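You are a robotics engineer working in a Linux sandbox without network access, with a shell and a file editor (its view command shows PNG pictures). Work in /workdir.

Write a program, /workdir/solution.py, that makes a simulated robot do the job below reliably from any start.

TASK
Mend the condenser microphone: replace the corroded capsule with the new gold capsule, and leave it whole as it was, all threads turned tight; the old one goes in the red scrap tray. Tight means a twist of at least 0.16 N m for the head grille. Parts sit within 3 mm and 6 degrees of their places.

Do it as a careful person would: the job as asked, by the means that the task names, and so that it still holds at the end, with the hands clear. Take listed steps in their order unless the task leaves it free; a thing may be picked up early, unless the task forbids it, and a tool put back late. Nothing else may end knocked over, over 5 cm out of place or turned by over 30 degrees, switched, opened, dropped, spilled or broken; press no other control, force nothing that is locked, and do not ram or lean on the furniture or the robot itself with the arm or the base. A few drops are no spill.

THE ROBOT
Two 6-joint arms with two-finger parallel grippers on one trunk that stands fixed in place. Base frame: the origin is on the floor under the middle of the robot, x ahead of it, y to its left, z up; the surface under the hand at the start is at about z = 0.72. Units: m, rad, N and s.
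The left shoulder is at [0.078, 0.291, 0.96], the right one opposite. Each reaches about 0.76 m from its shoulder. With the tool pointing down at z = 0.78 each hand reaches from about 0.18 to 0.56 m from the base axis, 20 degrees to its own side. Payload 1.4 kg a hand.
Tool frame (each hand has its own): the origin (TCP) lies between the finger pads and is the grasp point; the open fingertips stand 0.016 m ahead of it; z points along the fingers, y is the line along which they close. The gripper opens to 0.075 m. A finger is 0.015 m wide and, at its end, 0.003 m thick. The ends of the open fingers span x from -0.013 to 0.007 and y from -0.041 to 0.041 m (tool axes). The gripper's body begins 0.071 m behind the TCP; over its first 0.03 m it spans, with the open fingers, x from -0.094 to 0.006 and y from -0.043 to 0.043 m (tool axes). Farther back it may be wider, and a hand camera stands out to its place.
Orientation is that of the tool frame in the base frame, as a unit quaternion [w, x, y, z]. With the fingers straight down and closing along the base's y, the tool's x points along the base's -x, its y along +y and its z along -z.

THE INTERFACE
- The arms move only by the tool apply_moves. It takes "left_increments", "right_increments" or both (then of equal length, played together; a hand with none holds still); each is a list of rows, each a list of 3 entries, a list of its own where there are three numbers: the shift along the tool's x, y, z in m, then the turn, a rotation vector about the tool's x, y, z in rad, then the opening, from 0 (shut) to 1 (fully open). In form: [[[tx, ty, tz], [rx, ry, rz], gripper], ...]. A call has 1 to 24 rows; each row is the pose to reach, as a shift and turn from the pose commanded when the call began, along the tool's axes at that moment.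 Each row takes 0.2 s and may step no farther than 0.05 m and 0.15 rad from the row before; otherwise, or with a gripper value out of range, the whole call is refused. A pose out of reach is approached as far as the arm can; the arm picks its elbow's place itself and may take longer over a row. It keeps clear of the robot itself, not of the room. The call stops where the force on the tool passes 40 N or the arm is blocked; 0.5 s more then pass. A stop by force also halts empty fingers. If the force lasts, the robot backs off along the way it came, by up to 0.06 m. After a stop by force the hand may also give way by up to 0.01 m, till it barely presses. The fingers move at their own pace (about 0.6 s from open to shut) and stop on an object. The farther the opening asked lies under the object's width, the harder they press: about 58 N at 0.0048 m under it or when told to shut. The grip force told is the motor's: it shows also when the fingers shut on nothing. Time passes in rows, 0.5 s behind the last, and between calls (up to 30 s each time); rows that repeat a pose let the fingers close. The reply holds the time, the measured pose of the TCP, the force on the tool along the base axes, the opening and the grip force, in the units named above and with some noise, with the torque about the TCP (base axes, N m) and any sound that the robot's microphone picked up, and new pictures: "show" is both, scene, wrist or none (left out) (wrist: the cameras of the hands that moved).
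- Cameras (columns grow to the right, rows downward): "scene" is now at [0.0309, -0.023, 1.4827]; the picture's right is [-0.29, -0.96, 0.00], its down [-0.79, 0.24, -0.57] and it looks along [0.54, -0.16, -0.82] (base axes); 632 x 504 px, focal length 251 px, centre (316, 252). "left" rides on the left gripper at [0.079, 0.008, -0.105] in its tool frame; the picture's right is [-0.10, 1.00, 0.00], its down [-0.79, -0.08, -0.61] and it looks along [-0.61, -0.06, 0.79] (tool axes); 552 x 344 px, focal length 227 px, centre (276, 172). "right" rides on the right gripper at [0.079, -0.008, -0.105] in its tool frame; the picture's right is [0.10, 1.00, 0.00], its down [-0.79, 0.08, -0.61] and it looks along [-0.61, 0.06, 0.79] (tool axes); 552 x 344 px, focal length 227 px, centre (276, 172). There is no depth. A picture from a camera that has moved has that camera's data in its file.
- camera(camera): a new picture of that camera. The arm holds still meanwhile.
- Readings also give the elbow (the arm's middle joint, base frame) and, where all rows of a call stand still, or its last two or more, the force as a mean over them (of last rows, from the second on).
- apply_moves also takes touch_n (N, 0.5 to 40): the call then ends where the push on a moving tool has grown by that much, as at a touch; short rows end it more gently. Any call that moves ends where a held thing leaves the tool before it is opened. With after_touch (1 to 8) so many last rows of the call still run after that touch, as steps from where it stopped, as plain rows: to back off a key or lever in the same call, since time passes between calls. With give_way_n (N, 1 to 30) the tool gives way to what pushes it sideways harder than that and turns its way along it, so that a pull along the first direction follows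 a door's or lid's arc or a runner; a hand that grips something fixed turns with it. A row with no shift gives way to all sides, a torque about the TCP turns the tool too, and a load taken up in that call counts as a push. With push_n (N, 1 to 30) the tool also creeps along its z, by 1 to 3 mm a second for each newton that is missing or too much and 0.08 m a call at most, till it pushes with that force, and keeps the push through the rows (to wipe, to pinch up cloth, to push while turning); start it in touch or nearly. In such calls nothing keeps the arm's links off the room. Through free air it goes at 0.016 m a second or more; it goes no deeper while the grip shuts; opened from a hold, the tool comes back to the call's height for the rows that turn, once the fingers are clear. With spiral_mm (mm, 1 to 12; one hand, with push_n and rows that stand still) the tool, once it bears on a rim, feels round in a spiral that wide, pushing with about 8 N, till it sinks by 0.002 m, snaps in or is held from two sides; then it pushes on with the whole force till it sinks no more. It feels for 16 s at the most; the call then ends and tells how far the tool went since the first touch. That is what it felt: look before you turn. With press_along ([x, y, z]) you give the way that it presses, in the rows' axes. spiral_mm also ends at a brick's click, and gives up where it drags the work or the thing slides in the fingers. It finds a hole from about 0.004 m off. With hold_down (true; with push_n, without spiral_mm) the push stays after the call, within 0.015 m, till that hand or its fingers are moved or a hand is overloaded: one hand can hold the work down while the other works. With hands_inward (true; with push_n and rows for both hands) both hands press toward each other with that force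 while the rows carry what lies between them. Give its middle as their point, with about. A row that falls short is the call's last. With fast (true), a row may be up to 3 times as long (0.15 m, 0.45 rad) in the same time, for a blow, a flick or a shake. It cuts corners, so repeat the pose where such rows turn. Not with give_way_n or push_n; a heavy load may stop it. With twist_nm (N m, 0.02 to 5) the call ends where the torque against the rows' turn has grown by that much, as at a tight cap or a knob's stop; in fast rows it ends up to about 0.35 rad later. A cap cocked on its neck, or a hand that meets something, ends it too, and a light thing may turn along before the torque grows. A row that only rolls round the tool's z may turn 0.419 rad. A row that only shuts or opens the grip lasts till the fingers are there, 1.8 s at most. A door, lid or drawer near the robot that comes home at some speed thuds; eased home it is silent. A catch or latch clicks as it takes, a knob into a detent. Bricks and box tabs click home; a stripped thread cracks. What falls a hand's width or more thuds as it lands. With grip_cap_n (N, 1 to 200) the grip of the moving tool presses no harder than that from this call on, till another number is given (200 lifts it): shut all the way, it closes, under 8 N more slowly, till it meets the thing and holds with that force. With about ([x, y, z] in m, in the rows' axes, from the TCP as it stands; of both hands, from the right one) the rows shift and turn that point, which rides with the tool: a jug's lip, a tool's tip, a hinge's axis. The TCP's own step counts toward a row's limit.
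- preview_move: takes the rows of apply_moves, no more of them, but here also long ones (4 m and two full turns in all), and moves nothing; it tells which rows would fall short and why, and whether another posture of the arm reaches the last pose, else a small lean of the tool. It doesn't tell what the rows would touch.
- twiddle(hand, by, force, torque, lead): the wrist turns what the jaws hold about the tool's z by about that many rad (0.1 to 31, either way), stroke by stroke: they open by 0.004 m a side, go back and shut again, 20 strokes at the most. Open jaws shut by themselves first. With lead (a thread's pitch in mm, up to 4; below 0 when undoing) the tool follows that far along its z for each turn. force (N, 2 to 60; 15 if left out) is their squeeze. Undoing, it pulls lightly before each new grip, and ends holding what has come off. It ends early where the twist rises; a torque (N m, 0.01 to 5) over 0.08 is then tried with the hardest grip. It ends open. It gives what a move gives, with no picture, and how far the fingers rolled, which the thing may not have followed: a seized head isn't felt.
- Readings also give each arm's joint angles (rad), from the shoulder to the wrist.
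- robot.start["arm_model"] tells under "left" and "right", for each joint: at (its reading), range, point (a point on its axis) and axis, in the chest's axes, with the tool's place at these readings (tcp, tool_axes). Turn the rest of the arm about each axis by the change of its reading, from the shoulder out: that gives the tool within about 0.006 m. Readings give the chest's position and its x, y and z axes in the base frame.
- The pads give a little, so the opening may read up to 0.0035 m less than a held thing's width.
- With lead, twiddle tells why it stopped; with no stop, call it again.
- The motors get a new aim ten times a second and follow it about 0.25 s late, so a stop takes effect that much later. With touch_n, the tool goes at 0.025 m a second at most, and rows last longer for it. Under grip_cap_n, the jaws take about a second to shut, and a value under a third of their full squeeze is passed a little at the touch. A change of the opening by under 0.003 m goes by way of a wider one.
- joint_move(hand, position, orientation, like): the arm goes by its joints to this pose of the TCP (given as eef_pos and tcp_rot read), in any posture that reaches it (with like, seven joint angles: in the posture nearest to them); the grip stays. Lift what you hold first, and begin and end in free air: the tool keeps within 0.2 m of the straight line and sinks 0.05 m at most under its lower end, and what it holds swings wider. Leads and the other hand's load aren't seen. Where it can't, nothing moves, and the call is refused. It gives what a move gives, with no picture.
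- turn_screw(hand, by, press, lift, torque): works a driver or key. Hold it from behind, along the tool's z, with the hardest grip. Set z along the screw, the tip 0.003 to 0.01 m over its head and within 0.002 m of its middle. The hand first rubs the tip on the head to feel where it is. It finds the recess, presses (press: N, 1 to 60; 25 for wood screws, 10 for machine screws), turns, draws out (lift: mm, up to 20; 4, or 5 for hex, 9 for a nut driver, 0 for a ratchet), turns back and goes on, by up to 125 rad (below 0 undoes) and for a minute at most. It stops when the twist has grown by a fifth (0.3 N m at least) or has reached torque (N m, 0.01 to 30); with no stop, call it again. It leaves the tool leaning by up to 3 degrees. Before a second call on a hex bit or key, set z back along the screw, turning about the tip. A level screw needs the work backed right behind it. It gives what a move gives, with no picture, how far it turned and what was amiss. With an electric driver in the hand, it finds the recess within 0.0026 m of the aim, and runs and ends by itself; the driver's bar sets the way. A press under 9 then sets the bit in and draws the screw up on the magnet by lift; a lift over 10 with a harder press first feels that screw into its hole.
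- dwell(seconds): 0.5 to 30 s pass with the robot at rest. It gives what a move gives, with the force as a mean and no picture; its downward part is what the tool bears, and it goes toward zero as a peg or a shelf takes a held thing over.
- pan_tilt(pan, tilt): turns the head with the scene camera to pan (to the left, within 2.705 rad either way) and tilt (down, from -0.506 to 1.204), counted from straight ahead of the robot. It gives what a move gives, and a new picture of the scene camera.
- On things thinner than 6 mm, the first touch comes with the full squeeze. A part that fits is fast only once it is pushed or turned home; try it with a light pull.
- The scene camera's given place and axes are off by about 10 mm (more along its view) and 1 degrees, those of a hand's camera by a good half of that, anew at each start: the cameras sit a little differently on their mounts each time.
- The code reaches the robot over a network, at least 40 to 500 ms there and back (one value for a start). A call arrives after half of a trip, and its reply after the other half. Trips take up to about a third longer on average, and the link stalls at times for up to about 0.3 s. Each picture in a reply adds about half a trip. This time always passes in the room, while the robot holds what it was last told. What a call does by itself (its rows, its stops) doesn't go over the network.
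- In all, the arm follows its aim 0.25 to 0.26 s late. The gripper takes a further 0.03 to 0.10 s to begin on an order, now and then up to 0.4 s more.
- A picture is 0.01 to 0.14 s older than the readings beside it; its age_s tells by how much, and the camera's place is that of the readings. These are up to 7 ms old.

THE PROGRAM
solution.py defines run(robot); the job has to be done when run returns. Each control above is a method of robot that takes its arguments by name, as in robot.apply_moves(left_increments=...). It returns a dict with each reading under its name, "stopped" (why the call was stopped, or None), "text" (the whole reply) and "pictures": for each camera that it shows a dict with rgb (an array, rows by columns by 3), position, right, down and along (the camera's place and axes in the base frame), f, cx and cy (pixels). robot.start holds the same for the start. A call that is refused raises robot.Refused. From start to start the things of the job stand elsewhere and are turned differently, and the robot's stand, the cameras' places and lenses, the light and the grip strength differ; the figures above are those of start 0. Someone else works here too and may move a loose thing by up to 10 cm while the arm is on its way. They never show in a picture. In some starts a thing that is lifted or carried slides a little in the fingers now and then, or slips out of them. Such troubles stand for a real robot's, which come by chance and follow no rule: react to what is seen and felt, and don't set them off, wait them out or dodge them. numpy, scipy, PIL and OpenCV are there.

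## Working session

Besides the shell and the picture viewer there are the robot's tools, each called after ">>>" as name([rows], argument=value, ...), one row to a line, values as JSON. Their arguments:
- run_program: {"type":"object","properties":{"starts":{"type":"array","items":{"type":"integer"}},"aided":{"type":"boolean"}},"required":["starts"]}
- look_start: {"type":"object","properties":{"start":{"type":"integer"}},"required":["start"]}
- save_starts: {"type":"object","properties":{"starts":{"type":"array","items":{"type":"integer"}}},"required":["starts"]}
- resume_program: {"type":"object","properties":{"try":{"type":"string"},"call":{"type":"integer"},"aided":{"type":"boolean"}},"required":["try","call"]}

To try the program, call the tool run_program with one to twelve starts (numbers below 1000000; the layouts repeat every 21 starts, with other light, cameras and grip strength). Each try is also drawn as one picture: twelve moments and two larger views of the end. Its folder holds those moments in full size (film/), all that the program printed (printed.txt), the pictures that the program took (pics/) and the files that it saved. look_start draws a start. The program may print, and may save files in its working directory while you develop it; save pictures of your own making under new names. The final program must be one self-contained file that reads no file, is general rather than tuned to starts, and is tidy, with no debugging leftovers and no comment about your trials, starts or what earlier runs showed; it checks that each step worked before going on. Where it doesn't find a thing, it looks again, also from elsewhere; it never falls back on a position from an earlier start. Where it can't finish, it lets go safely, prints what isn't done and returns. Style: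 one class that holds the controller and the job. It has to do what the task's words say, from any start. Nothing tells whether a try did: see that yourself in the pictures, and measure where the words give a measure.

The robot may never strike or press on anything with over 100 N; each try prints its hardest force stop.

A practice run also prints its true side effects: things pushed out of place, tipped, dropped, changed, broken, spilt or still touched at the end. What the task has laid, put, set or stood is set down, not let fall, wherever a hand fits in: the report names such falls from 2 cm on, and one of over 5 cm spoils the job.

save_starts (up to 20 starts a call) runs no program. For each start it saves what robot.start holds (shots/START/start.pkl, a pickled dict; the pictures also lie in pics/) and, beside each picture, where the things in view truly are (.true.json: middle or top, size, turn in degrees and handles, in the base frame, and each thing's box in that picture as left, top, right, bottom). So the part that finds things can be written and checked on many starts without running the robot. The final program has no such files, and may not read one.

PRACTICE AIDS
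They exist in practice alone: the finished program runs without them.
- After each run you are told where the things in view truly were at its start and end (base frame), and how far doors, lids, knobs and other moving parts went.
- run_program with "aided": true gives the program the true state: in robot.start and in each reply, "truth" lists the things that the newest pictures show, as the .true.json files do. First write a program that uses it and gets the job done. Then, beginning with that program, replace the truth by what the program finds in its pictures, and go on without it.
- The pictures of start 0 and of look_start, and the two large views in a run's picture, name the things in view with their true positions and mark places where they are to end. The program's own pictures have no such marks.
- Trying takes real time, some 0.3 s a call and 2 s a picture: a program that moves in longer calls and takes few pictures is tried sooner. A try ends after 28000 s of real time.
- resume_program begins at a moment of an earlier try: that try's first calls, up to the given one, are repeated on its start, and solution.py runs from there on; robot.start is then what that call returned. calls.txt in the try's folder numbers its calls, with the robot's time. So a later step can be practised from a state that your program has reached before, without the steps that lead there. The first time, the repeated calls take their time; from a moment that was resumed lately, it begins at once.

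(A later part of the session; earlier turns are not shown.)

```bash
cd /workdir; cat sol/50_find.py sol/60_plan.py
```

```text
    # ------------------------------------------------------------------ finding things

    def others(self, *these):
        return [thing for thing in self.things
                if thing.p is not None and thing.on not in ("hand", "lost") and all(thing is not one for one in these)]

    def riders(self, thing):
        return [other for other in self.others() if thing is self.mic and other.on in ("mic", "thread")]

    @staticmethod
    def stain(name, colour):
        """How well colours (relative to the table's) fit the name, from 0 to 1."""
        r, g, b = np.moveaxis(colour, -1, 0)
        yellow, red, light = (r - b) / (r + b + 0.2), (r - g) / (r + g + 0.2), (r + g + b) / 3
        if name == "gold":
            return ramp(yellow, 0.27, 0.42) * ramp(red, 0.28, 0.2)
        if name == "red":
            return ramp(red, 0.18, 0.28)
        if name == "dark":
            return ramp(light, 0.7, 0.5) * ramp(np.abs(yellow), 0.25, 0.15) * ramp(red, 0.2, 0.1)
        return ramp(light, 0.45, 0.6) * ramp(np.abs(yellow), 0.14, 0.08)

    def stain_map(self, name, views, height, others):
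        """The stain on the level plane at this height over the table, and how many views show each cell."""
        total, count = np.zeros(GRID.shape[:2]), np.zeros(GRID.shape[:2])
        for view in views:
            clear = (view.off_hand > 3).astype(np.uint8)
            for thing in others + view.load:
                skin = thing.p + thing.shape.skin @ thing.R.T
                if ((skin - view.p) @ view.R[:, 2]).min() > 0.02:
                    cv2.fillConvexPoly(clear, cv2.convexHull(self.project(view, skin).astype(np.int32)), 0)
            pixels = self.project(view, GRID + UP * (self.level + height))
            seen = self.sample(cv2.erode(clear, np.ones((5, 5), np.uint8)), pixels) > 0
            total += seen * self.stain(name, self.sample(view.colour, pixels))
            count += seen
        return total / np.maximum(count, 1), count

    def shows(self, view, spot, margin=8):
        pixel = self.project(view, spot)
        inside = np.all((pixel > margin) & (pixel < 2 * view.centre - margin))
        return inside and self.sample(view.off_hand, pixel[None])[0] > margin / 2

    def snap_to(self, guess, views, others, reach):
        """Slide a guess over the table onto its edges; returns the score."""
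        step = max(1.6 * min(np.linalg.norm(view.p - guess.p) / view.f for view in views), reach / 14)
        marks = np.arange(-reach, reach + step, step)
        shift, score = self.slide(guess, views, lattice(marks, marks, [0.0]), others)
        guess.p = guess.p + shift
        return score

    def search(self, thing, views, near=None):
        """The best match of a loose thing on the table, in any way that it can rest; None if it is not there."""
        others, guesses = self.others(thing, *self.riders(thing)), []
        shape = self.make_shape(WHOLE) if thing is self.mic and self.grille.on == "thread" else thing.shape
        wanted = self.table if near is None else np.linalg.norm(GRID - near * [1, 1, 0], axis=2) < 0.16
        for height, tilt, headings in thing.rests:
            share, count = self.stain_map(thing.stain, views, height + thing.heart, others)
            size = np.median(np.linalg.norm(shape.skin[:, :2], axis=1)) / CELL / 2
            score = ndimage.gaussian_filter(share * count / (count + 0.15 * len(views)), size) * wanted
            peaks = np.argwhere((score == ndimage.maximum_filter(score, 9)) & (score > max(0.15, 0.5 * score.max())))
            for peak in sorted(map(tuple, peaks), key=lambda peak: -score[peak])[:4]:
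                spot = GRID[peak] + UP * (self.level + height)
                close = sorted((view for view in views if self.shows(view, spot)),
                               key=lambda view: np.linalg.norm(view.p - spot))[:5]
                for yaw in np.arange(headings if close else 0) * np.pi / 8:
                    guess = Record(shape=shape, p=spot, R=turn(UP * yaw) @ turn(tilt), views=close)
                    guess.score = self.snap_to(guess, close, others, 4 * size * CELL)
                    guesses.append(guess)
        guesses.sort(key=lambda guess: -guess.score)
        fits = [self.fit(guess, guess.views, [0.01, 0.01, 0.001, 0.01, 0.01, 0.3], others) for guess in guesses[:6]]
        for fit in fits:
            pixels = [self.project(view, fit.p + UP * thing.heart + lattice(*[[-0.002, 0.002]] * 3)) for view in fit.views]
            stain = max(self.stain(thing.stain, self.sample(view.colour, spots)).max() for view, spots in zip(fit.views, pixels))
            fit.score = fit.support * (0.5 + 0.5 * stain)
        best = max(fits, key=lambda fit: fit.score, default=None)
        return best if best and best.score > 0.5 else None

    def search_tray(self, views):
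        """Update the tray's place from as much of it as the views show; False if that is too little."""
        shares, counts = np.stack([self.stain_map("red", views, height, self.others()) for height in (0.004, TRAY[2])], 1)
        evidence = ((2 * np.where(counts > 0, shares, 1).min(0) - 1) * (counts[1] > 0)).astype(np.float32)
        marks, best = np.arange(-24, 25) * CELL, Record(score=0.25)
        drift = 0 if self.tray.p is None else 0.3 * np.linalg.norm(GRID - self.tray.p * [1, 1, 0], axis=2)
        for yaw in np.arange(24) * np.pi / 24:
            local = np.abs(lattice(marks, marks, [0.0]) @ turn(UP * yaw))
            inside = np.all(local < TRAY / 2, axis=1).reshape(len(marks), -1).astype(np.float32)
            score = cv2.GaussianBlur(cv2.filter2D(evidence, -1, inside / inside.sum()), (0, 0), 1.5) - drift
            if score.max() > best.score:
                best = Record(score=score.max(), p=GRID.reshape(-1, 3)[score.argmax()] + UP * self.level, R=turn(UP * yaw))
        if best.score > 0.25:
            self.tray.p, self.tray.R = best.p, best.R
        return best.score > 0.25

    def read_badge(self, view):
        """The heading of the microphone's front badge, if this view shows the whole of it."""
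        angles = bearing(view.p - self.mic.p) + np.radians(np.arange(-70, 71))
        outward = np.c_[np.cos(angles), np.sin(angles), 0 * angles]
        heights = np.array([0.049, 0.057, 0.0585, 0.069, 0.0705, 0.078])
        pixels = self.project(view, self.mic.p + (0.026 * outward[:, None] + heights[:, None] * UP) @ self.mic.R.T)
        light = self.sample(view.colour[..., 0], pixels)
        shade = light[:, 1:-1].mean(1) / (light[:, [0, -1]].mean(1) + 0.02)
        steps = np.gradient(ndimage.gaussian_filter1d(shade, 2))
        first = (steps[58:] - steps[:-58]).argmax()
        if self.sample(view.off_hand, pixels[first:first + 59]).min() < 3 or shade[first + 5:first + 54].mean() > 0.7:
            return None
        return angles[first + 29] if min(steps[first + 58], -steps[first]) > 0.015 else None

    def note_facing(self, views):
        angles = [angle for angle in map(self.read_badge, views) if angle is not None]
        if angles:
            self.facing = bearing(np.median([heading(angle) for angle in angles], axis=0))

    def map_table(self, arm, views):
        """Note the table's extent and all that stands on it besides the things of the job."""
        share, count = self.stain_map("plain", views, 0.005, self.others())
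        labels, _ = ndimage.label((share > 0.6) & (count > 0))
        plain = labels == np.bincount(labels.ravel())[1:].argmax() + 1
        extent = np.zeros(plain.shape, np.uint8)
        cv2.fillConvexPoly(extent, cv2.convexHull(np.argwhere(plain)[:, ::-1].astype(np.int32)), 1)
        self.table = extent > 0
        low = GRID[ndimage.binary_erosion(self.table, iterations=2) & (share < 0.35) & (count > 1)] + UP * (self.level + 0.018)
        tall = arm.landmarks[np.all((arm.landmarks > (0.3, -0.5, self.level + 0.03)) & (arm.landmarks < (0.9, 0.6, 1.05)), axis=1)]
        tall = np.unique(np.round(tall / 0.01), axis=0) * 0.01
        tall = tall[cKDTree(tall).query(tall, 5)[0][:, -1] < 0.03] if len(tall) > 5 else tall
        tall = tall[np.linalg.norm((tall - self.mic.p)[:, :2], axis=1) > 0.06]
        margins = lattice([-0.015], [-0.04, 0, 0.04], [-0.03, 0.02])
        self.clutter = np.vstack([low, (tall[:, None] + margins).reshape(-1, 3)])
        for thing, radius in ((self.mic, 0.066), (self.gold, 0.026), (self.tray, 0.11)):
            if thing.p is not None:
                self.clutter = self.clutter[np.linalg.norm((self.clutter - thing.p)[:, :2], axis=1) > radius]

    # ------------------------------------------------------------------ keeping track

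    def look(self, arm):
        view = self.develop(self.view_of(arm.side, self.play(arm, [arm.command], show="wrist")))
        if arm.load:
            self.gauge_hold(arm, view)
        return view

    @staticmethod
    def held(arm, p, R):
        """The hand's load with the tool at this pose."""
        return Record(shape=arm.load.shape, p=p + R @ arm.hold.p, R=R @ arm.hold.R)

    def gauge_hold(self, arm, view):
        """Measure how the load lies in the fingers: as it was grasped, unless it has plainly slid."""
        def in_tool(fit):
            return Record(p=(fit.p - view.tool_p) @ view.tool_R, R=view.tool_R.T @ fit.R, support=fit.support)

        marks, others, arm.hold = np.arange(-0.012, 0.0125, 0.001), self.others(), arm.grasped
        shifts, slack = lattice(marks, [0.0], marks) @ view.tool_R.T, [0.004, 0.0007, 0.004, *arm.load.play]
        fits = [self.fit(self.held(arm, view.tool_p, view.tool_R), [view], slack, others, view.tool_R)]
        for pitch in (0.0, -0.07, 0.07, -0.15, 0.15, -0.3, 0.3):
            guess = self.held(arm, view.tool_p, view.tool_R)
            guess.R = turn(view.tool_R[:, 1] * pitch) @ guess.R
            guess.p = guess.p + self.slide(guess, [view], shifts, others)[0]
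            fits.append(self.fit(guess, [view], np.multiply(slack, [1, 1, 1, 1, 2, 1]), others, view.tool_R))
        best = max(fits, key=lambda fit: fit.support + 0.08 * (fit is fits[0]))
        if best.support > FAIR_FIT:
            arm.hold = in_tool(best)
            arm.grasped = arm.grasped if best is fits[0] and arm.load is self.grille else arm.hold
        arm.hold.support = best.support
        view.load = [self.held(arm, view.tool_p, view.tool_R)]

    def put(self, thing, fit, on="table"):
        """Note a thing's new pose; what sits on it goes along."""
        for rider in self.riders(thing):
            rider.p = rider.p + (fit.p - thing.p) + (fit.R - thing.R) @ UP * rider.seat
        thing.p, thing.R, thing.on = fit.p, fit.R, on

    @staticmethod
    def yaw_slack(thing, view):
        """A standing disc shows its turn from above, but hardly from in front."""
        return 0.006 + 0.3 * ramp(unit(view.p - thing.p)[2], 0.4, 0.65)

    def track(self, thing, view):
        """Refit a thing that should be on the table at its known place; False if it is not."""
        guess, others = Record(**vars(thing)), self.others(thing)
        guess.R, tilt = (np.eye(3), 0.018) if thing is self.mic else (guess.R, 0.008)
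        slack = [0.005, 0.005, 0.003, tilt, tilt, self.yaw_slack(thing, view)]
        fits = [self.fit(guess, [view], slack, others)]
        self.snap_to(guess, [view], others, 0.012)
        best = max(fits + [self.fit(guess, [view], slack, others)], key=lambda fit: fit.support)
        if best.support < FAIR_FIT:
            return False
        self.put(thing, best)
        if thing is self.mic:
            self.note_facing([view])
        return True

    def track_rider(self, thing, view, enough=FAIR_FIT):
        """Refit a thing that should sit on the microphone; False if it does not."""
        seats, spin = [(UP * thing.seat, turn(UP * bearing(thing.R[:, 0])))], 0.3
        if thing.on == "thread":
            seats.insert(0, (UP * GRILLE_SEAT, np.eye(3)))
        elif thing is self.grille:
            seats += [(UP * thing.seat + 0.009 * heading(yaw), turn(0.2 * cross(UP, heading(yaw)))) for yaw in np.arange(8) * np.pi / 4]
        elif thing.on == "mic" and self.yaw_slack(thing, view) < 0.1:
            spin = self.yaw_slack(thing, view)
        else:
            seats += [(UP * thing.seat, turn(UP * yaw)) for yaw in np.arange(8) * np.pi / 8]
        fits = [self.fit(Record(shape=thing.shape, p=self.mic.p + self.mic.R @ p, R=self.mic.R @ R), [view],
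                         [0.0005 + p[0] ** 2 * 30, 0.0005 + p[1] ** 2 * 30, 0.003, 0.02, 0.02, spin], self.others(thing)) for p, R in seats]
        best = max(fits, key=lambda fit: fit.support + 0.03 * (fit is fits[0]))
        if best.support > enough:
            self.put(thing, best, thing.on if thing.on == "thread" else "mic")
        return best.support > enough

    def confirm(self, arm, thing):
        """Look at a thing and refit it; a setback if it is no longer where it was."""
        view = self.look(arm)
        base = self.mic if thing.on in ("mic", "thread") else thing
        if not self.track(base, view):
            fit = self.search(base, [view], near=base.p)
            if fit and fit.score > 0.65:
                self.put(base, fit)
            else:
                base.on = "lost"
            raise self.Setback(f"the {base.name} is not where it was")
        if thing.on == "mic" and not self.track_rider(thing, view):
            thing.on = "lost"
            raise self.Setback(f"the {thing.name} is not on the microphone")
        return view

    def lookouts(self):
        """Look over the table from more and more places, with a loaded hand or else with both in turn."""
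        for arm in [self.carrier()] if self.carrier() else self.arms.values():
            self.take_over(arm)
            views = []
            for batch in LOOKOUTS:
                for q in (self.survey_joints(arm, *place) for place in batch):
                    if q is not None:
                        self.go(arm, q, FULL_OPEN)
                        views.append(self.look(arm))
                yield views

    def lies_in_tray(self, views):
        share, count = self.stain_map("dark", views, 0.012, self.others(self.old))
        inside = np.all(np.abs((GRID - self.tray.p) @ self.tray.R)[..., :2] < TRAY[:2] / 2 - 0.012, axis=2)
        return (share * (count > 0))[inside].sum() * CELL ** 2 > 2e-4

    def find_tray(self):
        if not any(self.search_tray(views) for views in self.lookouts()):
            raise self.Trouble("the scrap tray cannot be found")

    def find(self, thing):
        """Look for a thing whose place is no longer known."""
        for views in self.lookouts():
            if thing is self.old and self.search_tray(views) and self.lies_in_tray(views):
                thing.on, thing.p, thing.home = "tray", None, True
                return
            fits = [self.search(thing, views, near) for near in (thing.p, None)]
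            fit = max(filter(None, fits), key=lambda fit: fit.score, default=None)
            if fit and fit.score > (0.6 if len(views) < 8 else 0.5):
                self.put(thing, fit)
                return self.note_facing(views if thing is self.mic else [])
            if thing is not self.mic and any(self.track(self.mic, view) and self.track_rider(thing, view, 0.65) for view in views):
                return
        raise self.Setback(f"the {thing.name} cannot be found")

    # ------------------------------------------------------------------ planning

    def hand_points(self, arm, q, opening):
        """Spheres (middles and radii) that cover the hand, its camera and the forearm."""
        p, R, _, places = self.chain(arm, q + arm.offsets)
        finger = FINGER_WIRES + [0, opening / 2, 0]
        hand = np.vstack([finger, finger * [1, -1, 1], PALM_WIRES, np.linspace((0.02, 0, -0.12), arm.camera_at, 3)])
        links = np.vstack([places[3:], np.linspace(places[2], places[3], 5)])
        radii = np.r_[np.zeros(2 * len(finger)), np.full(len(PALM_WIRES), 0.006), 0.02, 0.02, 0.028, np.full(8, 0.045)]
        return np.vstack([p + hand @ R.T, links]) + arm.shift, radii

    def obstacles(self, arm, ignored=None):
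        clouds = [self.clutter] + [thing.p + thing.shape.skin @ thing.R.T for thing in self.things
                                   if thing.p is not None and thing.on != "hand" and thing is not ignored]
        if self.facing is not None:
            clouds.append(self.mic.p + KNOB @ turn(UP * self.facing).T)
        if self.tray.p is not None:
            corners = np.array([(1, 1, 2), (1, -1, 2), (-1, -1, 2), (-1, 1, 2), (1, 1, 2)]) * TRAY / 2
            clouds += [self.tray.p + np.linspace(a, b, 20) @ self.tray.R.T for a, b in zip(corners, corners[1:])]
        clouds += [self.hand_points(other, self.park_joints(other), FULL_OPEN)[0] for other in self.arms.values() if other is not arm]
        return cKDTree(np.vstack(clouds))

    def clearance(self, arm, q, opening, obstacles, loaded=False):
        """The least gaps of the hand (and its load) to the obstacles and to the table."""
        points, radii = self.hand_points(arm, q, opening)
        if loaded:
            load = self.held(arm, *self.pose(arm, q))
            points = np.vstack([points, load.p + load.shape.skin @ load.R.T])
            radii = np.r_[radii, np.zeros(len(load.shape.skin))]
        stand = np.max([points[:, 0] - 0.18, np.abs(points[:, 1]) - 0.45, points[:, 2] - 0.875], axis=0)
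        gaps = np.minimum(obstacles.query(points, distance_upper_bound=0.08)[0], stand) - radii
        return min(gaps.min(), 0.035), (points[:, 2] - radii).min() - self.level

    def go(self, arm, goal, opening=None):
        """Travel to these joint readings by a route that keeps clear of everything."""
        obstacles, loaded = self.obstacles(arm), arm.load is not None
        width = arm.load.width if loaded else FULL_OPEN

        def room(q):
            return min(self.clearance(arm, q, width, obstacles, loaded))

        if room(self.joints(arm)) < 0.01:
            self.lift(arm, 0.07)
        start = self.joints(arm)
        hub = self.survey_joints(arm, *SURVEY[0])
        routes = [[goal]] + [[start - SHOULDER * a, goal - SHOULDER * b, goal] for a, b in
                             ((0, 0.12), (0.12, 0), (0.12, 0.12), (0.25, 0.25), (0.4, 0.4))]
        routes += [[start - SHOULDER * a, hub, goal - SHOULDER * a, goal] for a in (0, 0.15, 0.3)]
        enough, best = min(0.028, room(start) - 0.003, room(goal) - 0.003), (-1.0, None)
        for route in routes:
            gap = min(room(q) for a, b in zip([start] + route, route)
                      for q in np.linspace(a, b, 2 + int(np.abs(b - a).max() / 0.06)))
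            best = max(best, (gap, route), key=lambda pair: pair[0])
            if gap > enough:
                break
        if best[0] < min(enough, 0.005):
            raise self.Trouble(f"no free way for the {arm.side} arm")
        grip = None if loaded or opening is None else opening / FULL_OPEN
        self.travel(arm, np.array(best[1]) + arm.droop, 0.028 if loaded else 0.035, grip=grip)

    def park_joints(self, arm):
        return self.survey_joints(arm, *SURVEY[-1])

    def carrier(self):
        return next((arm for arm in self.arms.values() if arm.load), None)

    def take_over(self, arm):
        """Make this the working arm: the other one parks, and this one is calibrated if need be."""
        for other in self.arms.values():
            if other is not arm and np.abs(other.command - self.park_joints(other)).max() > 0.1:
                self.go(other, self.park_joints(other))
        if not arm.calibrated:
            views = self.calibrate(arm)
            guess = self.search(self.mic, views, near=self.mic.p) or self.mic
            arm.shift = self.mic.p - self.fit(guess, views, [0.02] * 3 + [0.005] * 3, self.others(self.mic)).p
            arm.shift = np.clip(arm.shift, -0.045, 0.045)

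    @staticmethod
    def tool_pose(p, R, hold):
        """The tool's pose that puts a thing, held like this, at p and R."""
        return p - R @ hold.R.T @ hold.p, R @ hold.R.T

    def awkwardness(self, arm, p, R):
        """A quick measure of how far a tool pose is from the arm's easy postures."""
        out = unit((p - arm.points[0]) * [1, 1, 0])
        side = cross(UP, out)
        lean, swing = np.arctan2(R[:, 2] @ out, -R[2, 2]), np.arcsin(np.clip(R[:, 2] @ side, -1, 1))
        roll = np.arctan2(R[:, 0] @ side, R[:, 1] @ side)
        wrist = np.linalg.norm(p + R @ [-0.044, 0, -0.166] - arm.points[0] - 0.04 * UP)
        camera = (p + R @ arm.camera_at)[2] - self.level
        if abs(roll) > 2.15 or not -1.1 < lean < 1.7 or wrist > 0.62 or camera < 0.03:
            return np.inf
        return 0.2 * roll ** 2 + swing ** 2 + 0.6 * (lean - 0.35) ** 2

    def stance(self, arm, p, R, opening, obstacles):
        """The joint readings for a tool pose and the risk of working there; None if it cannot be taken."""
        q = self.solve(arm, p, R, margin=0.08)
        if q is None:
            return None
        gap, height = self.clearance(arm, q, opening, obstacles)
        if gap < 0.004 or height < 0.001:
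            return None
        margin = np.minimum(q - arm.limits[:, 0], arm.limits[:, 1] - q).min()
        risk = 2 * ramp(gap, 0.02, 0.004) + 0.5 * ramp(height, 0.008, 0.001) + ramp(margin, 0.25, 0.08) + 2.5 * ramp(q[2], 0.8, 0.3)
        return Record(q=q, cost=risk + self.awkwardness(arm, p, R))

    def holds(self, thing):
        """The ways to hold a thing across its round outside: its pose in the tool's axes, and a cost."""
        if thing is self.grille:
            ways = [(spin, 0.0, lean, (-0.008, 0, depth), 30 * (depth + 0.008))
                    for spin in np.arange(16) * np.pi / 8 for lean in np.arange(-0.7, 2.8, 0.2) for depth in (-0.008, 0.004)]
            ways += [(spin, 0.0, 0.0, ROLL_AXIS, 0.3) for spin in np.arange(16) * np.pi / 8]
        else:
            ways = [(spin, tip, lean, (-0.002, 0, depth), 1.2 * abs(tip) + 150 * (depth - 0.004))
                    for spin in (np.pi / 2, -np.pi / 2) for tip in np.arange(-0.6, 0.7, 0.2)
                    for lean in np.arange(-0.4, 1.9, 0.15) for depth in (0.004, 0.011)]
        return [Record(p=np.array(spot), R=(turn([0, tip, 0]) @ tool_axes(spin, lean)).T,
                       cost=cost + 0.5 * abs(lean - 0.35) + 1.5 * ramp(lean, 0.6, 1.4) + self.doubt * self.random.random())
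                for spin, tip, lean, spot, cost in ways]

    def best_goal(self, arm, thing, hold, goals, obstacles, limit=np.inf):
        """The cheapest of the poses offered by goals() at which the thing can be let go from this hold."""
        options, best = [], None
        for cost, p, R in goals(arm, thing, hold):
            tool = self.tool_pose(p, R, hold)
            options.append((cost + self.awkwardness(arm, *tool), cost, tool, p, R))
        for estimate, cost, tool, p, R in sorted(options, key=lambda option: option[0]):
            if estimate >= limit:
                break
            stance = self.stance(arm, *tool, min(thing.opening, thing.width + 0.016), obstacles)
            if stance and stance.cost + cost < limit:
                limit = stance.cost + cost
                best = Record(q=stance.q, p=p, R=R, cost=limit)
        return best

    def plan(self, arm, thing, goals, pose=None):
        """The best hold by which the arm can take the thing (from this pose, if given) to a goal, or None."""
        pose, obstacles = pose or thing, self.obstacles(arm, thing)
        options = [(hold.cost + self.awkwardness(arm, *self.tool_pose(pose.p, pose.R, hold)), hold) for hold in self.holds(thing)]
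        best, limit = None, 12.0
        for estimate, hold in sorted(options, key=lambda option: option[0]):
            if estimate >= limit:
                break
            stance = self.stance(arm, *self.tool_pose(pose.p, pose.R, hold), thing.opening, obstacles)
            goal = stance and self.best_goal(arm, thing, hold, goals, obstacles, limit - stance.cost - hold.cost)
            if goal and all(self.clearance(arm, q, thing.opening, obstacles)[0] > 0.003
                            for q in self.way_out(arm, stance.q, 0.06, spacing=0.03)):
                limit = goal.cost + stance.cost + hold.cost
                best = Record(arm=arm, hold=hold, cost=limit)
        return best

    def free_spots(self, thing, middle, count):
        """Bare places of the table near middle, each with a cost, that leave room round the other things."""
        spots = GRID[::5, ::5][ndimage.binary_erosion(self.table, iterations=15)[::5, ::5]] + UP * self.level
        points = self.obstacles(self.left, thing).data
        room = cKDTree(points[points[:, 2] < self.level + 0.1, :2]).query(spots[:, :2])[0]
        cost = 4 * np.linalg.norm((spots - middle)[:, :2], axis=1) + 2 * ramp(room, 0.11, 0.05)
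        cost += 2 * ramp(spots[:, 0], 0.37, 0.27)
        if self.gold.on == "table" and thing is not self.gold:
            cost += 2 * ramp(np.linalg.norm((spots - self.gold.p)[:, :2], axis=1), 0.22, 0.08)
        cost[room < 0.05], chosen = np.inf, []
        while len(chosen) < count and np.isfinite(cost.min()):
            chosen.append((cost.min(), spots[cost.argmin()]))
            cost[np.linalg.norm(spots - chosen[-1][1], axis=1) < 0.06] = np.inf
        return chosen

    def rest_poses(self, thing, middle, count):
        return [(cost + 2 * kind, spot + UP * height, turn(UP * yaw) @ turn(tilt))
                for cost, spot in self.free_spots(thing, middle, count)
                for kind, (height, tilt, _) in enumerate(thing.rests[:2]) for yaw in np.arange(16) * np.pi / 8]

    def plan_halfway(self, thing, goals):
        """A first move onto a bare place of the table, from which one of the arms can go on to a goal."""
        for first in self.arms.values():
            for second in self.arms.values():
                middle = np.array([0.38, 0.45 * (first.points[0, 1] + second.points[0, 1]), 0])
                poses = sorted(self.rest_poses(thing, middle, 3)[::2], key=lambda pose: pose[0])
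                for pose in poses:
                    def there(*_, pose=pose):
                        return [pose]
                    plan = self.plan(first, thing, there)
                    if plan and self.plan(second, thing, goals, Record(p=pose[1], R=pose[2])):
                        return plan, there
        raise self.Trouble(f"no way to bring the {thing.name} to its place")

    def aside(self, arm, thing, _):
        return self.rest_poses(thing, np.array([0.4, 0.5 * arm.points[0, 1], 0]), 8)

    def in_tray(self, arm, thing, hold):
        """Poses that lay a capsule down in the tray, the more tipped over the better."""
        out, poses = unit((self.tray.p - arm.points[0]) * [1, 1, 0]), []
        for nearer, swing, lean in lattice([0.0, 0.012, 0.024], [0.0, -0.7, 0.7], [-0.2, 0.0, 0.25, 0.5, 0.7]):
            R = tool_axes(bearing(out) + swing, lean) @ hold.R
            spot = self.tray.p - nearer * out + UP * (0.004 - (thing.shape.skin @ R[2]).min())
            poses.append((2500 * nearer ** 2 + 0.4 * ramp(R[2, 2], 0.6, 0.9) + 3 * ramp(R[2, 2], 0.9, 0.97), spot, R))
        return poses

    def in_socket(self, _, thing, hold):
        """The capsule seated with either face to the front; failing that at any turn, to be taken anew from there."""
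        hidden = 3 * ramp(hold.R[0, 2], 0.0, 0.3)
        return [(hidden + 4 * (step % 8 > 0), self.mic.p + self.mic.R[:, 2] * thing.seat,
                 self.mic.R @ turn(UP * (self.facing + (step + 4) * np.pi / 8))) for step in range(0, 16, 8 if thing.on == "mic" else 1)]

    def on_boss(self, arm, thing, hold):
        """The grille on the start of its thread, if it is held so that the wrist's roll turns it."""
        if arm is not self.left or np.any(np.abs(hold.p - ROLL_AXIS) > (0.004, 0.004, 0.007)) or hold.R[2, 2] > -0.9985:
            return []
        return [(0.0, self.mic.p + self.mic.R[:, 2] * thing.seat, self.mic.R @ turn(UP * yaw)) for yaw in np.arange(32) * np.pi / 16]
```

```bash
cd /workdir; cat sol/70_job.py
```

```text
    # ------------------------------------------------------------------ picking and placing

    def come_down(self, arm, q, rise, pivot=np.zeros(3)):
        """Glide in to these readings from about rise before them."""
        self.glide(arm, self.way_out(arm, q, rise, pivot)[::-1])

    def lift(self, arm, rise, upward=False):
        self.glide(arm, self.way_out(arm, self.joints(arm), rise, upward=upward)[1:])

    def reach_for(self, arm, thing, hold):
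        q = self.solve(arm, *self.tool_pose(thing.p, thing.R, hold))
        if q is None:
            raise self.Setback(f"the {thing.name} is out of reach")
        return q

    def grasp(self, arm, thing):
        self.set_grip(arm, 0, thing.squeeze)
        if abs(self.state[arm.side + "_width"] - thing.width) > 0.0045:
            raise self.Setback(f"the fingers did not close on the {thing.name}")

    def take(self, arm, thing):
        """Note that the thing is now in the hand."""
        p, R = self.pose(arm)
        arm.hold = arm.grasped = Record(p=(thing.p - p) @ R, R=R.T @ thing.R, support=1.0)
        arm.load, thing.on = thing, "hand"

    def let_go(self, arm, on, width):
        self.relax(arm)
        thing, pose = arm.load, self.held(arm, *self.pose(arm))
        thing.p, thing.R, thing.on, arm.load = pose.p, pose.R, on, None
        self.set_grip(arm, width)

    def close_on(self, arm, thing, hold, rise):
        """Come in over a thing, correct by sight and grasp it."""
        self.go(arm, self.way_out(arm, self.reach_for(arm, thing, hold), rise, hold.p)[-1], thing.opening)
        self.confirm(arm, thing)
        self.come_down(arm, self.reach_for(arm, thing, hold), rise, hold.p)
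        for _ in range(3):
            view = self.confirm(arm, thing)
            q = self.reach_for(arm, thing, hold)
            if np.linalg.norm(((thing.p - view.tool_p) @ view.tool_R - hold.p) * [0.8, 1, 0.7]) < 0.002:
                break
            self.settle(arm, q, 0.0018, 2)
        self.grasp(arm, thing)

    def pick(self, arm, thing, hold):
        rise = 0.075 if thing is self.grille else 0.06
        self.close_on(arm, thing, hold, rise)
        self.take(arm, thing)
        self.lift(arm, rise)
        self.look(arm)

    def draw_near(self, arm):
        """Lift the microphone by its grille and stand it a little nearer."""
        out = bearing(self.mic.p - arm.points[0])
        points = self.obstacles(arm, self.mic).data
        low = cKDTree(points[points[:, 2] < self.level + 0.026])
        shift = max((-0.03 * heading(out + angle) for angle in (0, 0.4, -0.4, 0.8, -0.8)),
                    key=lambda shift: min(low.query(self.mic.p + shift)[0], 0.07))
        self.close_on(arm, self.grille, Record(p=np.array([-0.008, 0, -0.006]), R=tool_axes(out, 0.45).T), 0.075)
        q, before = self.joints(arm), self.pose(arm)[0]
        J = self.chain(arm, q)[2]
        up, over = (np.linalg.lstsq(J, np.r_[way, 0, 0, 0], rcond=None)[0] for way in (0.012 * UP, shift))
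        up += MIC_WEIGHT * J[2] / STIFFNESS
        self.draws += 1
        self.glide(arm, np.vstack([np.linspace(q + a, q + b, 11)[1:] for a, b in ((0, up), (up, up + over), (up + over, over))]))
        self.relax(arm)
        self.put(self.mic, Record(p=self.mic.p + (self.pose(arm)[0] - before) * [1, 1, 0], R=self.mic.R))
        self.set_grip(arm, FULL_OPEN)
        self.lift(arm, 0.075)
        self.confirm(arm, self.mic)

    def choose_plan(self, thing, goals):
        """The left arm's plan, unless it is poor and the right arm has a clearly better one."""
        left = self.plan(self.left, thing, goals)
        if left and left.cost < 2.5:
            return left
        right = self.plan(self.arms["right"], thing, goals)
        return right if right and (not left or right.cost + 1.5 < left.cost) else left

    def bring(self, thing, goals, finish):
        """One leg of bringing a thing to one of its goals; finish(arm, goals) puts it there."""
        if thing.on != "hand":
            plan = self.choose_plan(thing, goals)
            if plan is None:
                (plan, goals), finish = self.plan_halfway(thing, goals), self.set_down
            self.take_over(plan.arm)
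            self.pick(plan.arm, thing, plan.hold)
        arm = self.carrier()
        if arm.hold.support < FAIR_FIT or not self.best_goal(arm, thing, arm.hold, goals, self.obstacles(arm)):
            goals, finish = self.aside, self.set_down
        finish(arm, goals)

    def goal_for(self, arm, goals):
        goal = self.best_goal(arm, arm.load, arm.hold, goals, self.obstacles(arm))
        if goal is None:
            raise self.Setback(f"the {arm.load.name} cannot be put down as it is held")
        return goal

    def hover(self, arm, goals, rise):
        self.go(arm, self.way_out(arm, self.goal_for(arm, goals).q, rise)[-1])

    def land(self, arm, goals, on):
        """Lower the load until it rests, let go and rise."""
        goal = self.goal_for(arm, goals)
        self.come_down(arm, self.way_out(arm, goal.q, 0.007)[-1], 0.045)
        self.look(arm)
        load = self.held(arm, *self.pose(arm))
        gap = (load.p + load.shape.skin @ load.R.T)[:, 2].min() - (goal.p + load.shape.skin @ goal.R.T)[:, 2].min()
        self.lower(arm, max(gap, 0) + 0.003)
        self.let_go(arm, on, min(arm.load.opening, arm.load.width + 0.02))
        self.lift(arm, 0.075)

    def set_down(self, arm, goals):
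        thing = arm.load
        self.hover(arm, goals, 0.055)
        self.land(arm, goals, "table")
        thing.R = turn(UP * bearing(thing.R[:, 0])) if thing.R[2, 2] > 0.98 else thing.R
        self.confirm(arm, thing)

    def scrap(self, arm, goals):
        self.hover(arm, goals, 0.07)
        before = self.tray.p
        if not self.search_tray([self.look(arm)]) or np.linalg.norm(self.tray.p - before) > 0.025:
            self.find_tray()
            raise self.Setback("the scrap tray is not where it was")
        self.land(arm, goals, "lost")
        self.set_grip(arm, FULL_OPEN)
        if self.lies_in_tray([self.look(arm)]):
            self.old.on, self.old.p, self.old.home = "tray", None, True

    # ------------------------------------------------------------------ fitting parts to the microphone

    def latched(self):
        """Whether a capsule was last heard to snap in rather than to pop out."""
        return self.heard.rfind("snap") > self.heard.rfind("pop")

    def off_axis(self, arm, q=None):
        """Where the foot of the load is in the microphone's own axes."""
        p, R = self.pose(arm, q)
        return (p + R @ self.foot(arm) - self.mic.p) @ self.mic.R

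    def entry_joints(self, arm, goal, entry):
        """The readings at which the load, turned as at the goal, has its foot on the axis at the height entry."""
        p = self.mic.p + self.mic.R[:, 2] * entry - goal.R[:, 2] * arm.load.shape.skin[:, 2].min()
        q = self.solve(arm, *self.tool_pose(p, goal.R, arm.hold), goal.q)
        return goal.q if q is None else q

    def entry_miss(self, arm, entry):
        """By how much the foot would miss the axis if the shoulder alone lowered it to the height entry."""
        q = self.joints(arm)
        for _ in range(3):
            q[1] += (self.off_axis(arm, q)[2] - entry) / self.lever(arm, q)
        return self.off_axis(arm, q)[:2]

    def trim(self, arm, entry):
        """Take out the last of the miss with the wrist alone."""
        wrist = np.array([0, 0, 0, 1, 1, 0])
        for _ in range(5):
            miss, q = self.entry_miss(arm, entry), self.joints(arm)
            if np.linalg.norm(miss) < 0.0009:
                break
            steps = np.array([(self.off_axis(arm, q + 0.001 * np.eye(6)[k]) - self.off_axis(arm, q)) / 0.001 for k in (1, 3, 4)])
            change = np.linalg.solve(steps.T, -np.r_[miss, 0.0])
            target = q + np.r_[0, 0, 0, change[1:], 0]
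            self.shake_in(arm, np.where(wrist, target + (arm.command - q) / 2, arm.command), wrist)

    def line_up(self, arm, goals, entry):
        """Hold the load a little over the height entry, so that the shoulder will lower it onto the axis."""
        goal = self.goal_for(arm, goals)
        for _ in range(3):
            q = self.entry_joints(arm, goal, entry)
            self.settle(arm, q - SHOULDER * 0.009 / self.lever(arm, q), 0.002, 2)
            self.confirm(arm, self.mic)
            goal = goal if arm.load is self.grille else self.goal_for(arm, goals)
            twist = rotvec_of(self.held(arm, *self.pose(arm)).R.T @ goal.R)
            if (np.linalg.norm(self.entry_miss(arm, entry)) < 0.003 and self.off_axis(arm)[2] > entry + 0.003
                    and np.linalg.norm(twist * [1, 1, arm.load is not self.grille]) < 0.035):
                break
        if arm.hold.support < FAIR_FIT:
            raise self.Setback(f"the {arm.load.name} cannot be made out in the fingers")
        self.trim(arm, entry)

    def approach_mic(self, arm, goals, rise, entry):
        """Look down on the microphone from above it, then bring the load near the height entry."""
        p, R = self.pose(arm, self.way_out(arm, self.goal_for(arm, goals).q, rise)[-1])
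        lean = np.arccos(-R[2, 2])
        if lean > 0.6:
            steep = turn(unit(cross(UP, R[:, 2])) * (lean - 0.4)) @ R
            stance = self.stance(arm, p + 0.01 * UP, steep, arm.load.width, self.obstacles(arm))
            if stance:
                self.go(arm, stance.q)
                self.confirm(arm, self.mic)
        self.hover(arm, goals, rise)
        if lean <= 0.6:
            self.confirm(arm, self.mic)
        q = self.entry_joints(arm, self.goal_for(arm, goals), entry)
        self.come_down(arm, self.way_out(arm, q, 0.011)[-1], rise - 0.018)

    def enter(self, arm, goals, entry):
        """Lower the load's foot along the axis until it is in past the height entry, or rests on the rim."""
        self.line_up(arm, goals, entry)
        self.lower(arm, self.off_axis(arm)[2] - entry + 0.006)

    def push_home(self, arm):
        for force in (4, 6, 9):
            self.press(arm, force)
            if self.latched() or self.off_axis(arm)[2] > SOCKET_TOP - 0.002:
                break
        return self.latched()

    def plug_in(self, arm, goals):
        self.approach_mic(arm, goals, 0.045, SOCKET_TOP)
        for _ in range(4):
            self.enter(arm, goals, SOCKET_TOP)
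            if self.off_axis(arm)[2] > SOCKET_TOP - 0.004:
                self.press(arm, 2)
                self.wiggle(arm)
            if self.push_home(arm):
                break
            self.lift(arm, 0.014)
            self.confirm(arm, self.mic)
        else:
            raise self.Setback("the gold capsule does not go into its socket")
        self.let_go(arm, "mic", self.gold.opening)
        self.lift(arm, 0.04)
        self.confirm(arm, self.gold)
        turned = wrap(bearing(self.gold.R[:, 1]) - self.facing, np.pi)
        self.gold.home = abs(turned) < 0.06

    def put_on(self, arm, goals):
        """Set the grille on the boss, and keep hold of it until its thread has caught."""
        self.approach_mic(arm, goals, 0.075, BOSS_TOP)
        for attempt in range(3):
            self.enter(arm, goals, BOSS_TOP)
            self.press(arm, 5)
            if attempt or self.off_axis(arm)[2] > THREAD_START - 0.001:
                self.feel_round(arm)
            self.press(arm, 3)
            self.wound, start = 0.0, arm.command[5]
            self.screw(arm, max(start - 1.5, -1.95))
            if not self.comes_free(arm):
                return self.let_go(arm, "thread", FULL_OPEN)
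            self.roll(arm, start)
            self.lift(arm, 0.006)
        raise self.Setback("the grille does not go onto its thread")

    # ------------------------------------------------------------------ the thread

    def turning_joints(self, arm):
        """The readings, at no roll, that put the wrist's roll axis on the microphone's."""
        R = tool_axes(bearing(self.mic.p - arm.points[0]))
        q = self.solve(arm, self.mic.p + self.mic.R[:, 2] * GRILLE_SEAT - R @ ROLL_AXIS, R)
        if q is None:
            raise self.Trouble("the microphone stands out of reach")
        return q * (1 - ROLL)

    def off_grille(self, arm):
        """How far the wrist's roll axis is from its place for turning the grille."""
        p, R = self.pose(arm)
        return p + R @ ROLL_AXIS - self.mic.p - self.mic.R[:, 2] * GRILLE_SEAT

    def straddle(self, arm):
        """Bring the open fingers round the grille on the microphone."""
        if np.linalg.norm(self.off_grille(arm)) > 0.015:
            self.take_over(arm)
            self.go(arm, self.way_out(arm, self.turning_joints(arm), 0.075, ROLL_AXIS)[-1], FULL_OPEN)
            self.confirm(arm, self.grille)
            self.come_down(arm, self.turning_joints(arm), 0.075, ROLL_AXIS)
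        else:
            self.swing(arm, 0.0)
        self.confirm(arm, self.mic)
        self.settle(arm, self.turning_joints(arm))

    def roll(self, arm, angle, step=0.138, **options):
        """Turn the wrist alone, to this angle."""
        count = 1 + int(abs(angle - arm.command[5]) / step)
        path = np.linspace(arm.command, arm.command * (1 - ROLL) + ROLL * angle, count + 1)[1:]
        return self.play(arm, path, about=ROLL_AXIS.tolist(), **options)

    def screw(self, arm, angle, *arguments, **options):
        """Roll with the grille in the fingers, keeping count of how far it is on its thread."""
        before = self.joints(arm)[5]
        reply = self.roll(arm, angle, *arguments, **options)
        self.wound += before - self.joints(arm)[5]
        return reply

    def swing(self, arm, angle):
        if arm.grip < 1:
            self.set_grip(arm, FULL_OPEN)
        self.roll(arm, angle, 0.35, fast=True)

    def grip_anew(self, arm, angle):
        self.swing(arm, angle)
        if np.linalg.norm(self.off_grille(arm) / [0.006, 0.006, 0.003]) > 1:
            self.settle(arm, self.turning_joints(arm) + ROLL * angle, 0.0015, 2)
        self.grasp(arm, self.grille)

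    def comes_free(self, arm):
        """Pull lightly on the grille by the shoulder, and tell whether it follows."""
        self.relax(arm)
        rest, lever, height = arm.command, self.lever(arm, arm.command), self.off_grille(arm)[2]
        for share in (0.4, 0.7, 1.0):
            pull = min(5.5 * lever / STIFFNESS[1], 0.012 / lever)
            self.play(arm, [rest - SHOULDER * (FRICTION[1] + share * pull)] * 2)
            if self.off_grille(arm)[2] > height + 0.0032:
                return True
        self.play(arm, [rest] * 2)
        return False

    def unscrew(self):
        arm = self.left
        while self.draws < 4 and np.linalg.norm((self.mic.p - arm.points[0])[:2]) > EASY_REACH + 0.012 * (self.draws > 0):
            self.draw_near(arm)
        self.straddle(arm)
        self.wound, self.jammed = min(self.wound, THREAD_TURN), False
        while self.wound > -THREAD_TURN:
            self.grip_anew(arm, -1.9)
            if self.wound < 1.3:
                self.screw(arm, 0.0)
                if self.comes_free(arm):
                    break
            self.screw(arm, 1.9)
        else:
            raise self.Trouble("the grille does not come off")
        self.grille.p, self.grille.R = self.mic.p + UP * (self.grille.seat + 0.004), np.eye(3)
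        self.grille.p[:2] += self.off_grille(arm)[:2] / 2
        self.take(arm, self.grille)
        self.lift(arm, 0.066)
        self.confirm(arm, self.old if self.old.on == "mic" else self.mic)
        if self.facing is None:
            self.facing = bearing(self.old.R[:, 1])

    def screw_down(self):
        """Turn the grille home: briskly while its thread runs free, slowly near the end."""
        arm, tight = self.left, False
        self.straddle(arm)
        while not tight and self.wound < THREAD_TURN + 3:
            if arm.grip == 1 or arm.command[5] < -1.6:
                self.grip_anew(arm, 1.65)
            free = THREAD_TURN - 0.6 - self.wound
            span, step, limit = (free, 0.138, 0.25) if free > 0.2 else (0.85, 0.036, 0.13)
            stopped = self.screw(arm, max(self.joints(arm)[5] - span, -1.65), step, twist_nm=limit)["stopped"]
            if stopped or self.wound > THREAD_TURN + 0.2:
                tight = self.tighten(arm)
        self.swing(arm, 0.0)
        self.lift(arm, 0.075)
        view = self.look(arm)
        self.jammed = not tight or (self.track(self.mic, view) and self.track_rider(self.grille, view)
                                    and (self.grille.p - self.mic.p) @ self.mic.R[:, 2] > GRILLE_SEAT + 0.0025)
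        if self.jammed:
            raise self.Setback("the grille is not tight on its seat")
        self.grille.home = True

    def tighten(self, arm):
        """Wind the wrist's spring up against the grille in small steps, and tell whether it came tight.

        The hand bears down a little meanwhile, so that the microphone holds still on the table."""
        self.press(arm, 3)
        firm = 0
        for _ in range(13):
            self.screw(arm, self.joints(arm)[5] - 0.097)
            self.play(arm, [arm.command])
            twist = STIFFNESS[5] * (self.joints(arm)[5] - arm.command[5] - FRICTION[5])
            firm += twist > TIGHT and self.wound > THREAD_TURN - 0.3
            if not 0.1 < twist < DEAD_STOP or firm == 8:
                break
        self.relax(arm)
        return twist >= DEAD_STOP or firm == 8

    # ------------------------------------------------------------------ the job

    def survey(self):
        right = self.arms["right"]
        self.travel(right, self.park_joints(right))
        views = self.calibrate(self.left)
        for rise in (0.0, -0.01, 0.01):
            self.level = TABLE + rise
            guess = self.search(self.mic, views)
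            if guess:
                break
        else:
            raise self.Trouble("the microphone cannot be found")
        self.put(self.mic, self.fit(guess, guess.views, [0.01] * 3 + [0.005] * 3))
        self.level = self.mic.p[2]
        self.grille.p, self.old.p = self.mic.p + UP * GRILLE_SEAT, self.mic.p + UP * CAPSULE_SEAT
        self.note_facing(views)
        guess = self.search(self.gold, views)
        if guess:
            self.put(self.gold, guess)
        self.search_tray(views)
        self.map_table(self.left, views)

    def advance(self):
        """Do what the job needs next."""
        lost = [thing for thing in self.things if thing.on == "lost"]
        self.gold.home &= self.latched()
        if lost and (lost[0] is self.mic or not self.carrier()):
            self.find(lost[0])
        elif self.tray.p is None:
            self.find_tray()
        elif self.grille.on == "thread" and self.gold.home and not self.jammed:
            self.screw_down()
        elif self.grille.on == "thread":
            self.unscrew()
        elif self.gold.home:
            self.bring(self.grille, self.on_boss, self.put_on)
        elif self.grille.on in ("hand", "mic"):
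            self.bring(self.grille, self.aside, self.set_down)
        elif not self.old.home:
            self.bring(self.old, self.in_tray, self.scrap)
        else:
            self.bring(self.gold, self.in_socket, self.plug_in)

    def retreat(self):
        """Take a hand that is down among the things up and out of them."""
        for arm in self.arms.values():
            if not arm.load and arm.grip < 0.1:
                self.set_grip(arm, FULL_OPEN)
            for upward in (False, True):
                depth = self.level + 0.2 - self.pose(arm)[0][2]
                if depth > 0.01:
                    self.lift(arm, depth if upward else min(depth, 0.06), upward)

    def stand_clear(self):
        self.retreat()
        if self.carrier():
            self.set_down(self.carrier(), self.aside)
        for arm in self.arms.values():
            if arm.calibrated:
                self.go(arm, self.park_joints(arm), FULL_OPEN)

    def work(self):
        self.survey()
        setbacks = 0
        for _ in range(40):
            try:
                if self.doubt:
                    self.retreat()
                self.advance()
                self.doubt = 0
            except self.Setback as setback:
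                self.doubt, setbacks = self.doubt + 0.5, setbacks + 1
                if self.doubt > 3 or setbacks > 12:
                    raise
                print(f"Trying again: {setback}.")
            if self.grille.home:
                return

    def mend(self):
        for step in (self.work, self.stand_clear):
            try:
                step()
            except (self.Trouble, self.robot.Refused) as trouble:
                print(f"Stopping: {trouble}.")
        for thing, task in ((self.old, "in the scrap tray"), (self.gold, "seated"), (self.grille, "screwed back on tight")):
            print(f"The {thing.name} is {task}." if thing.home else f"Not done: the {thing.name} is not {task}.")
```

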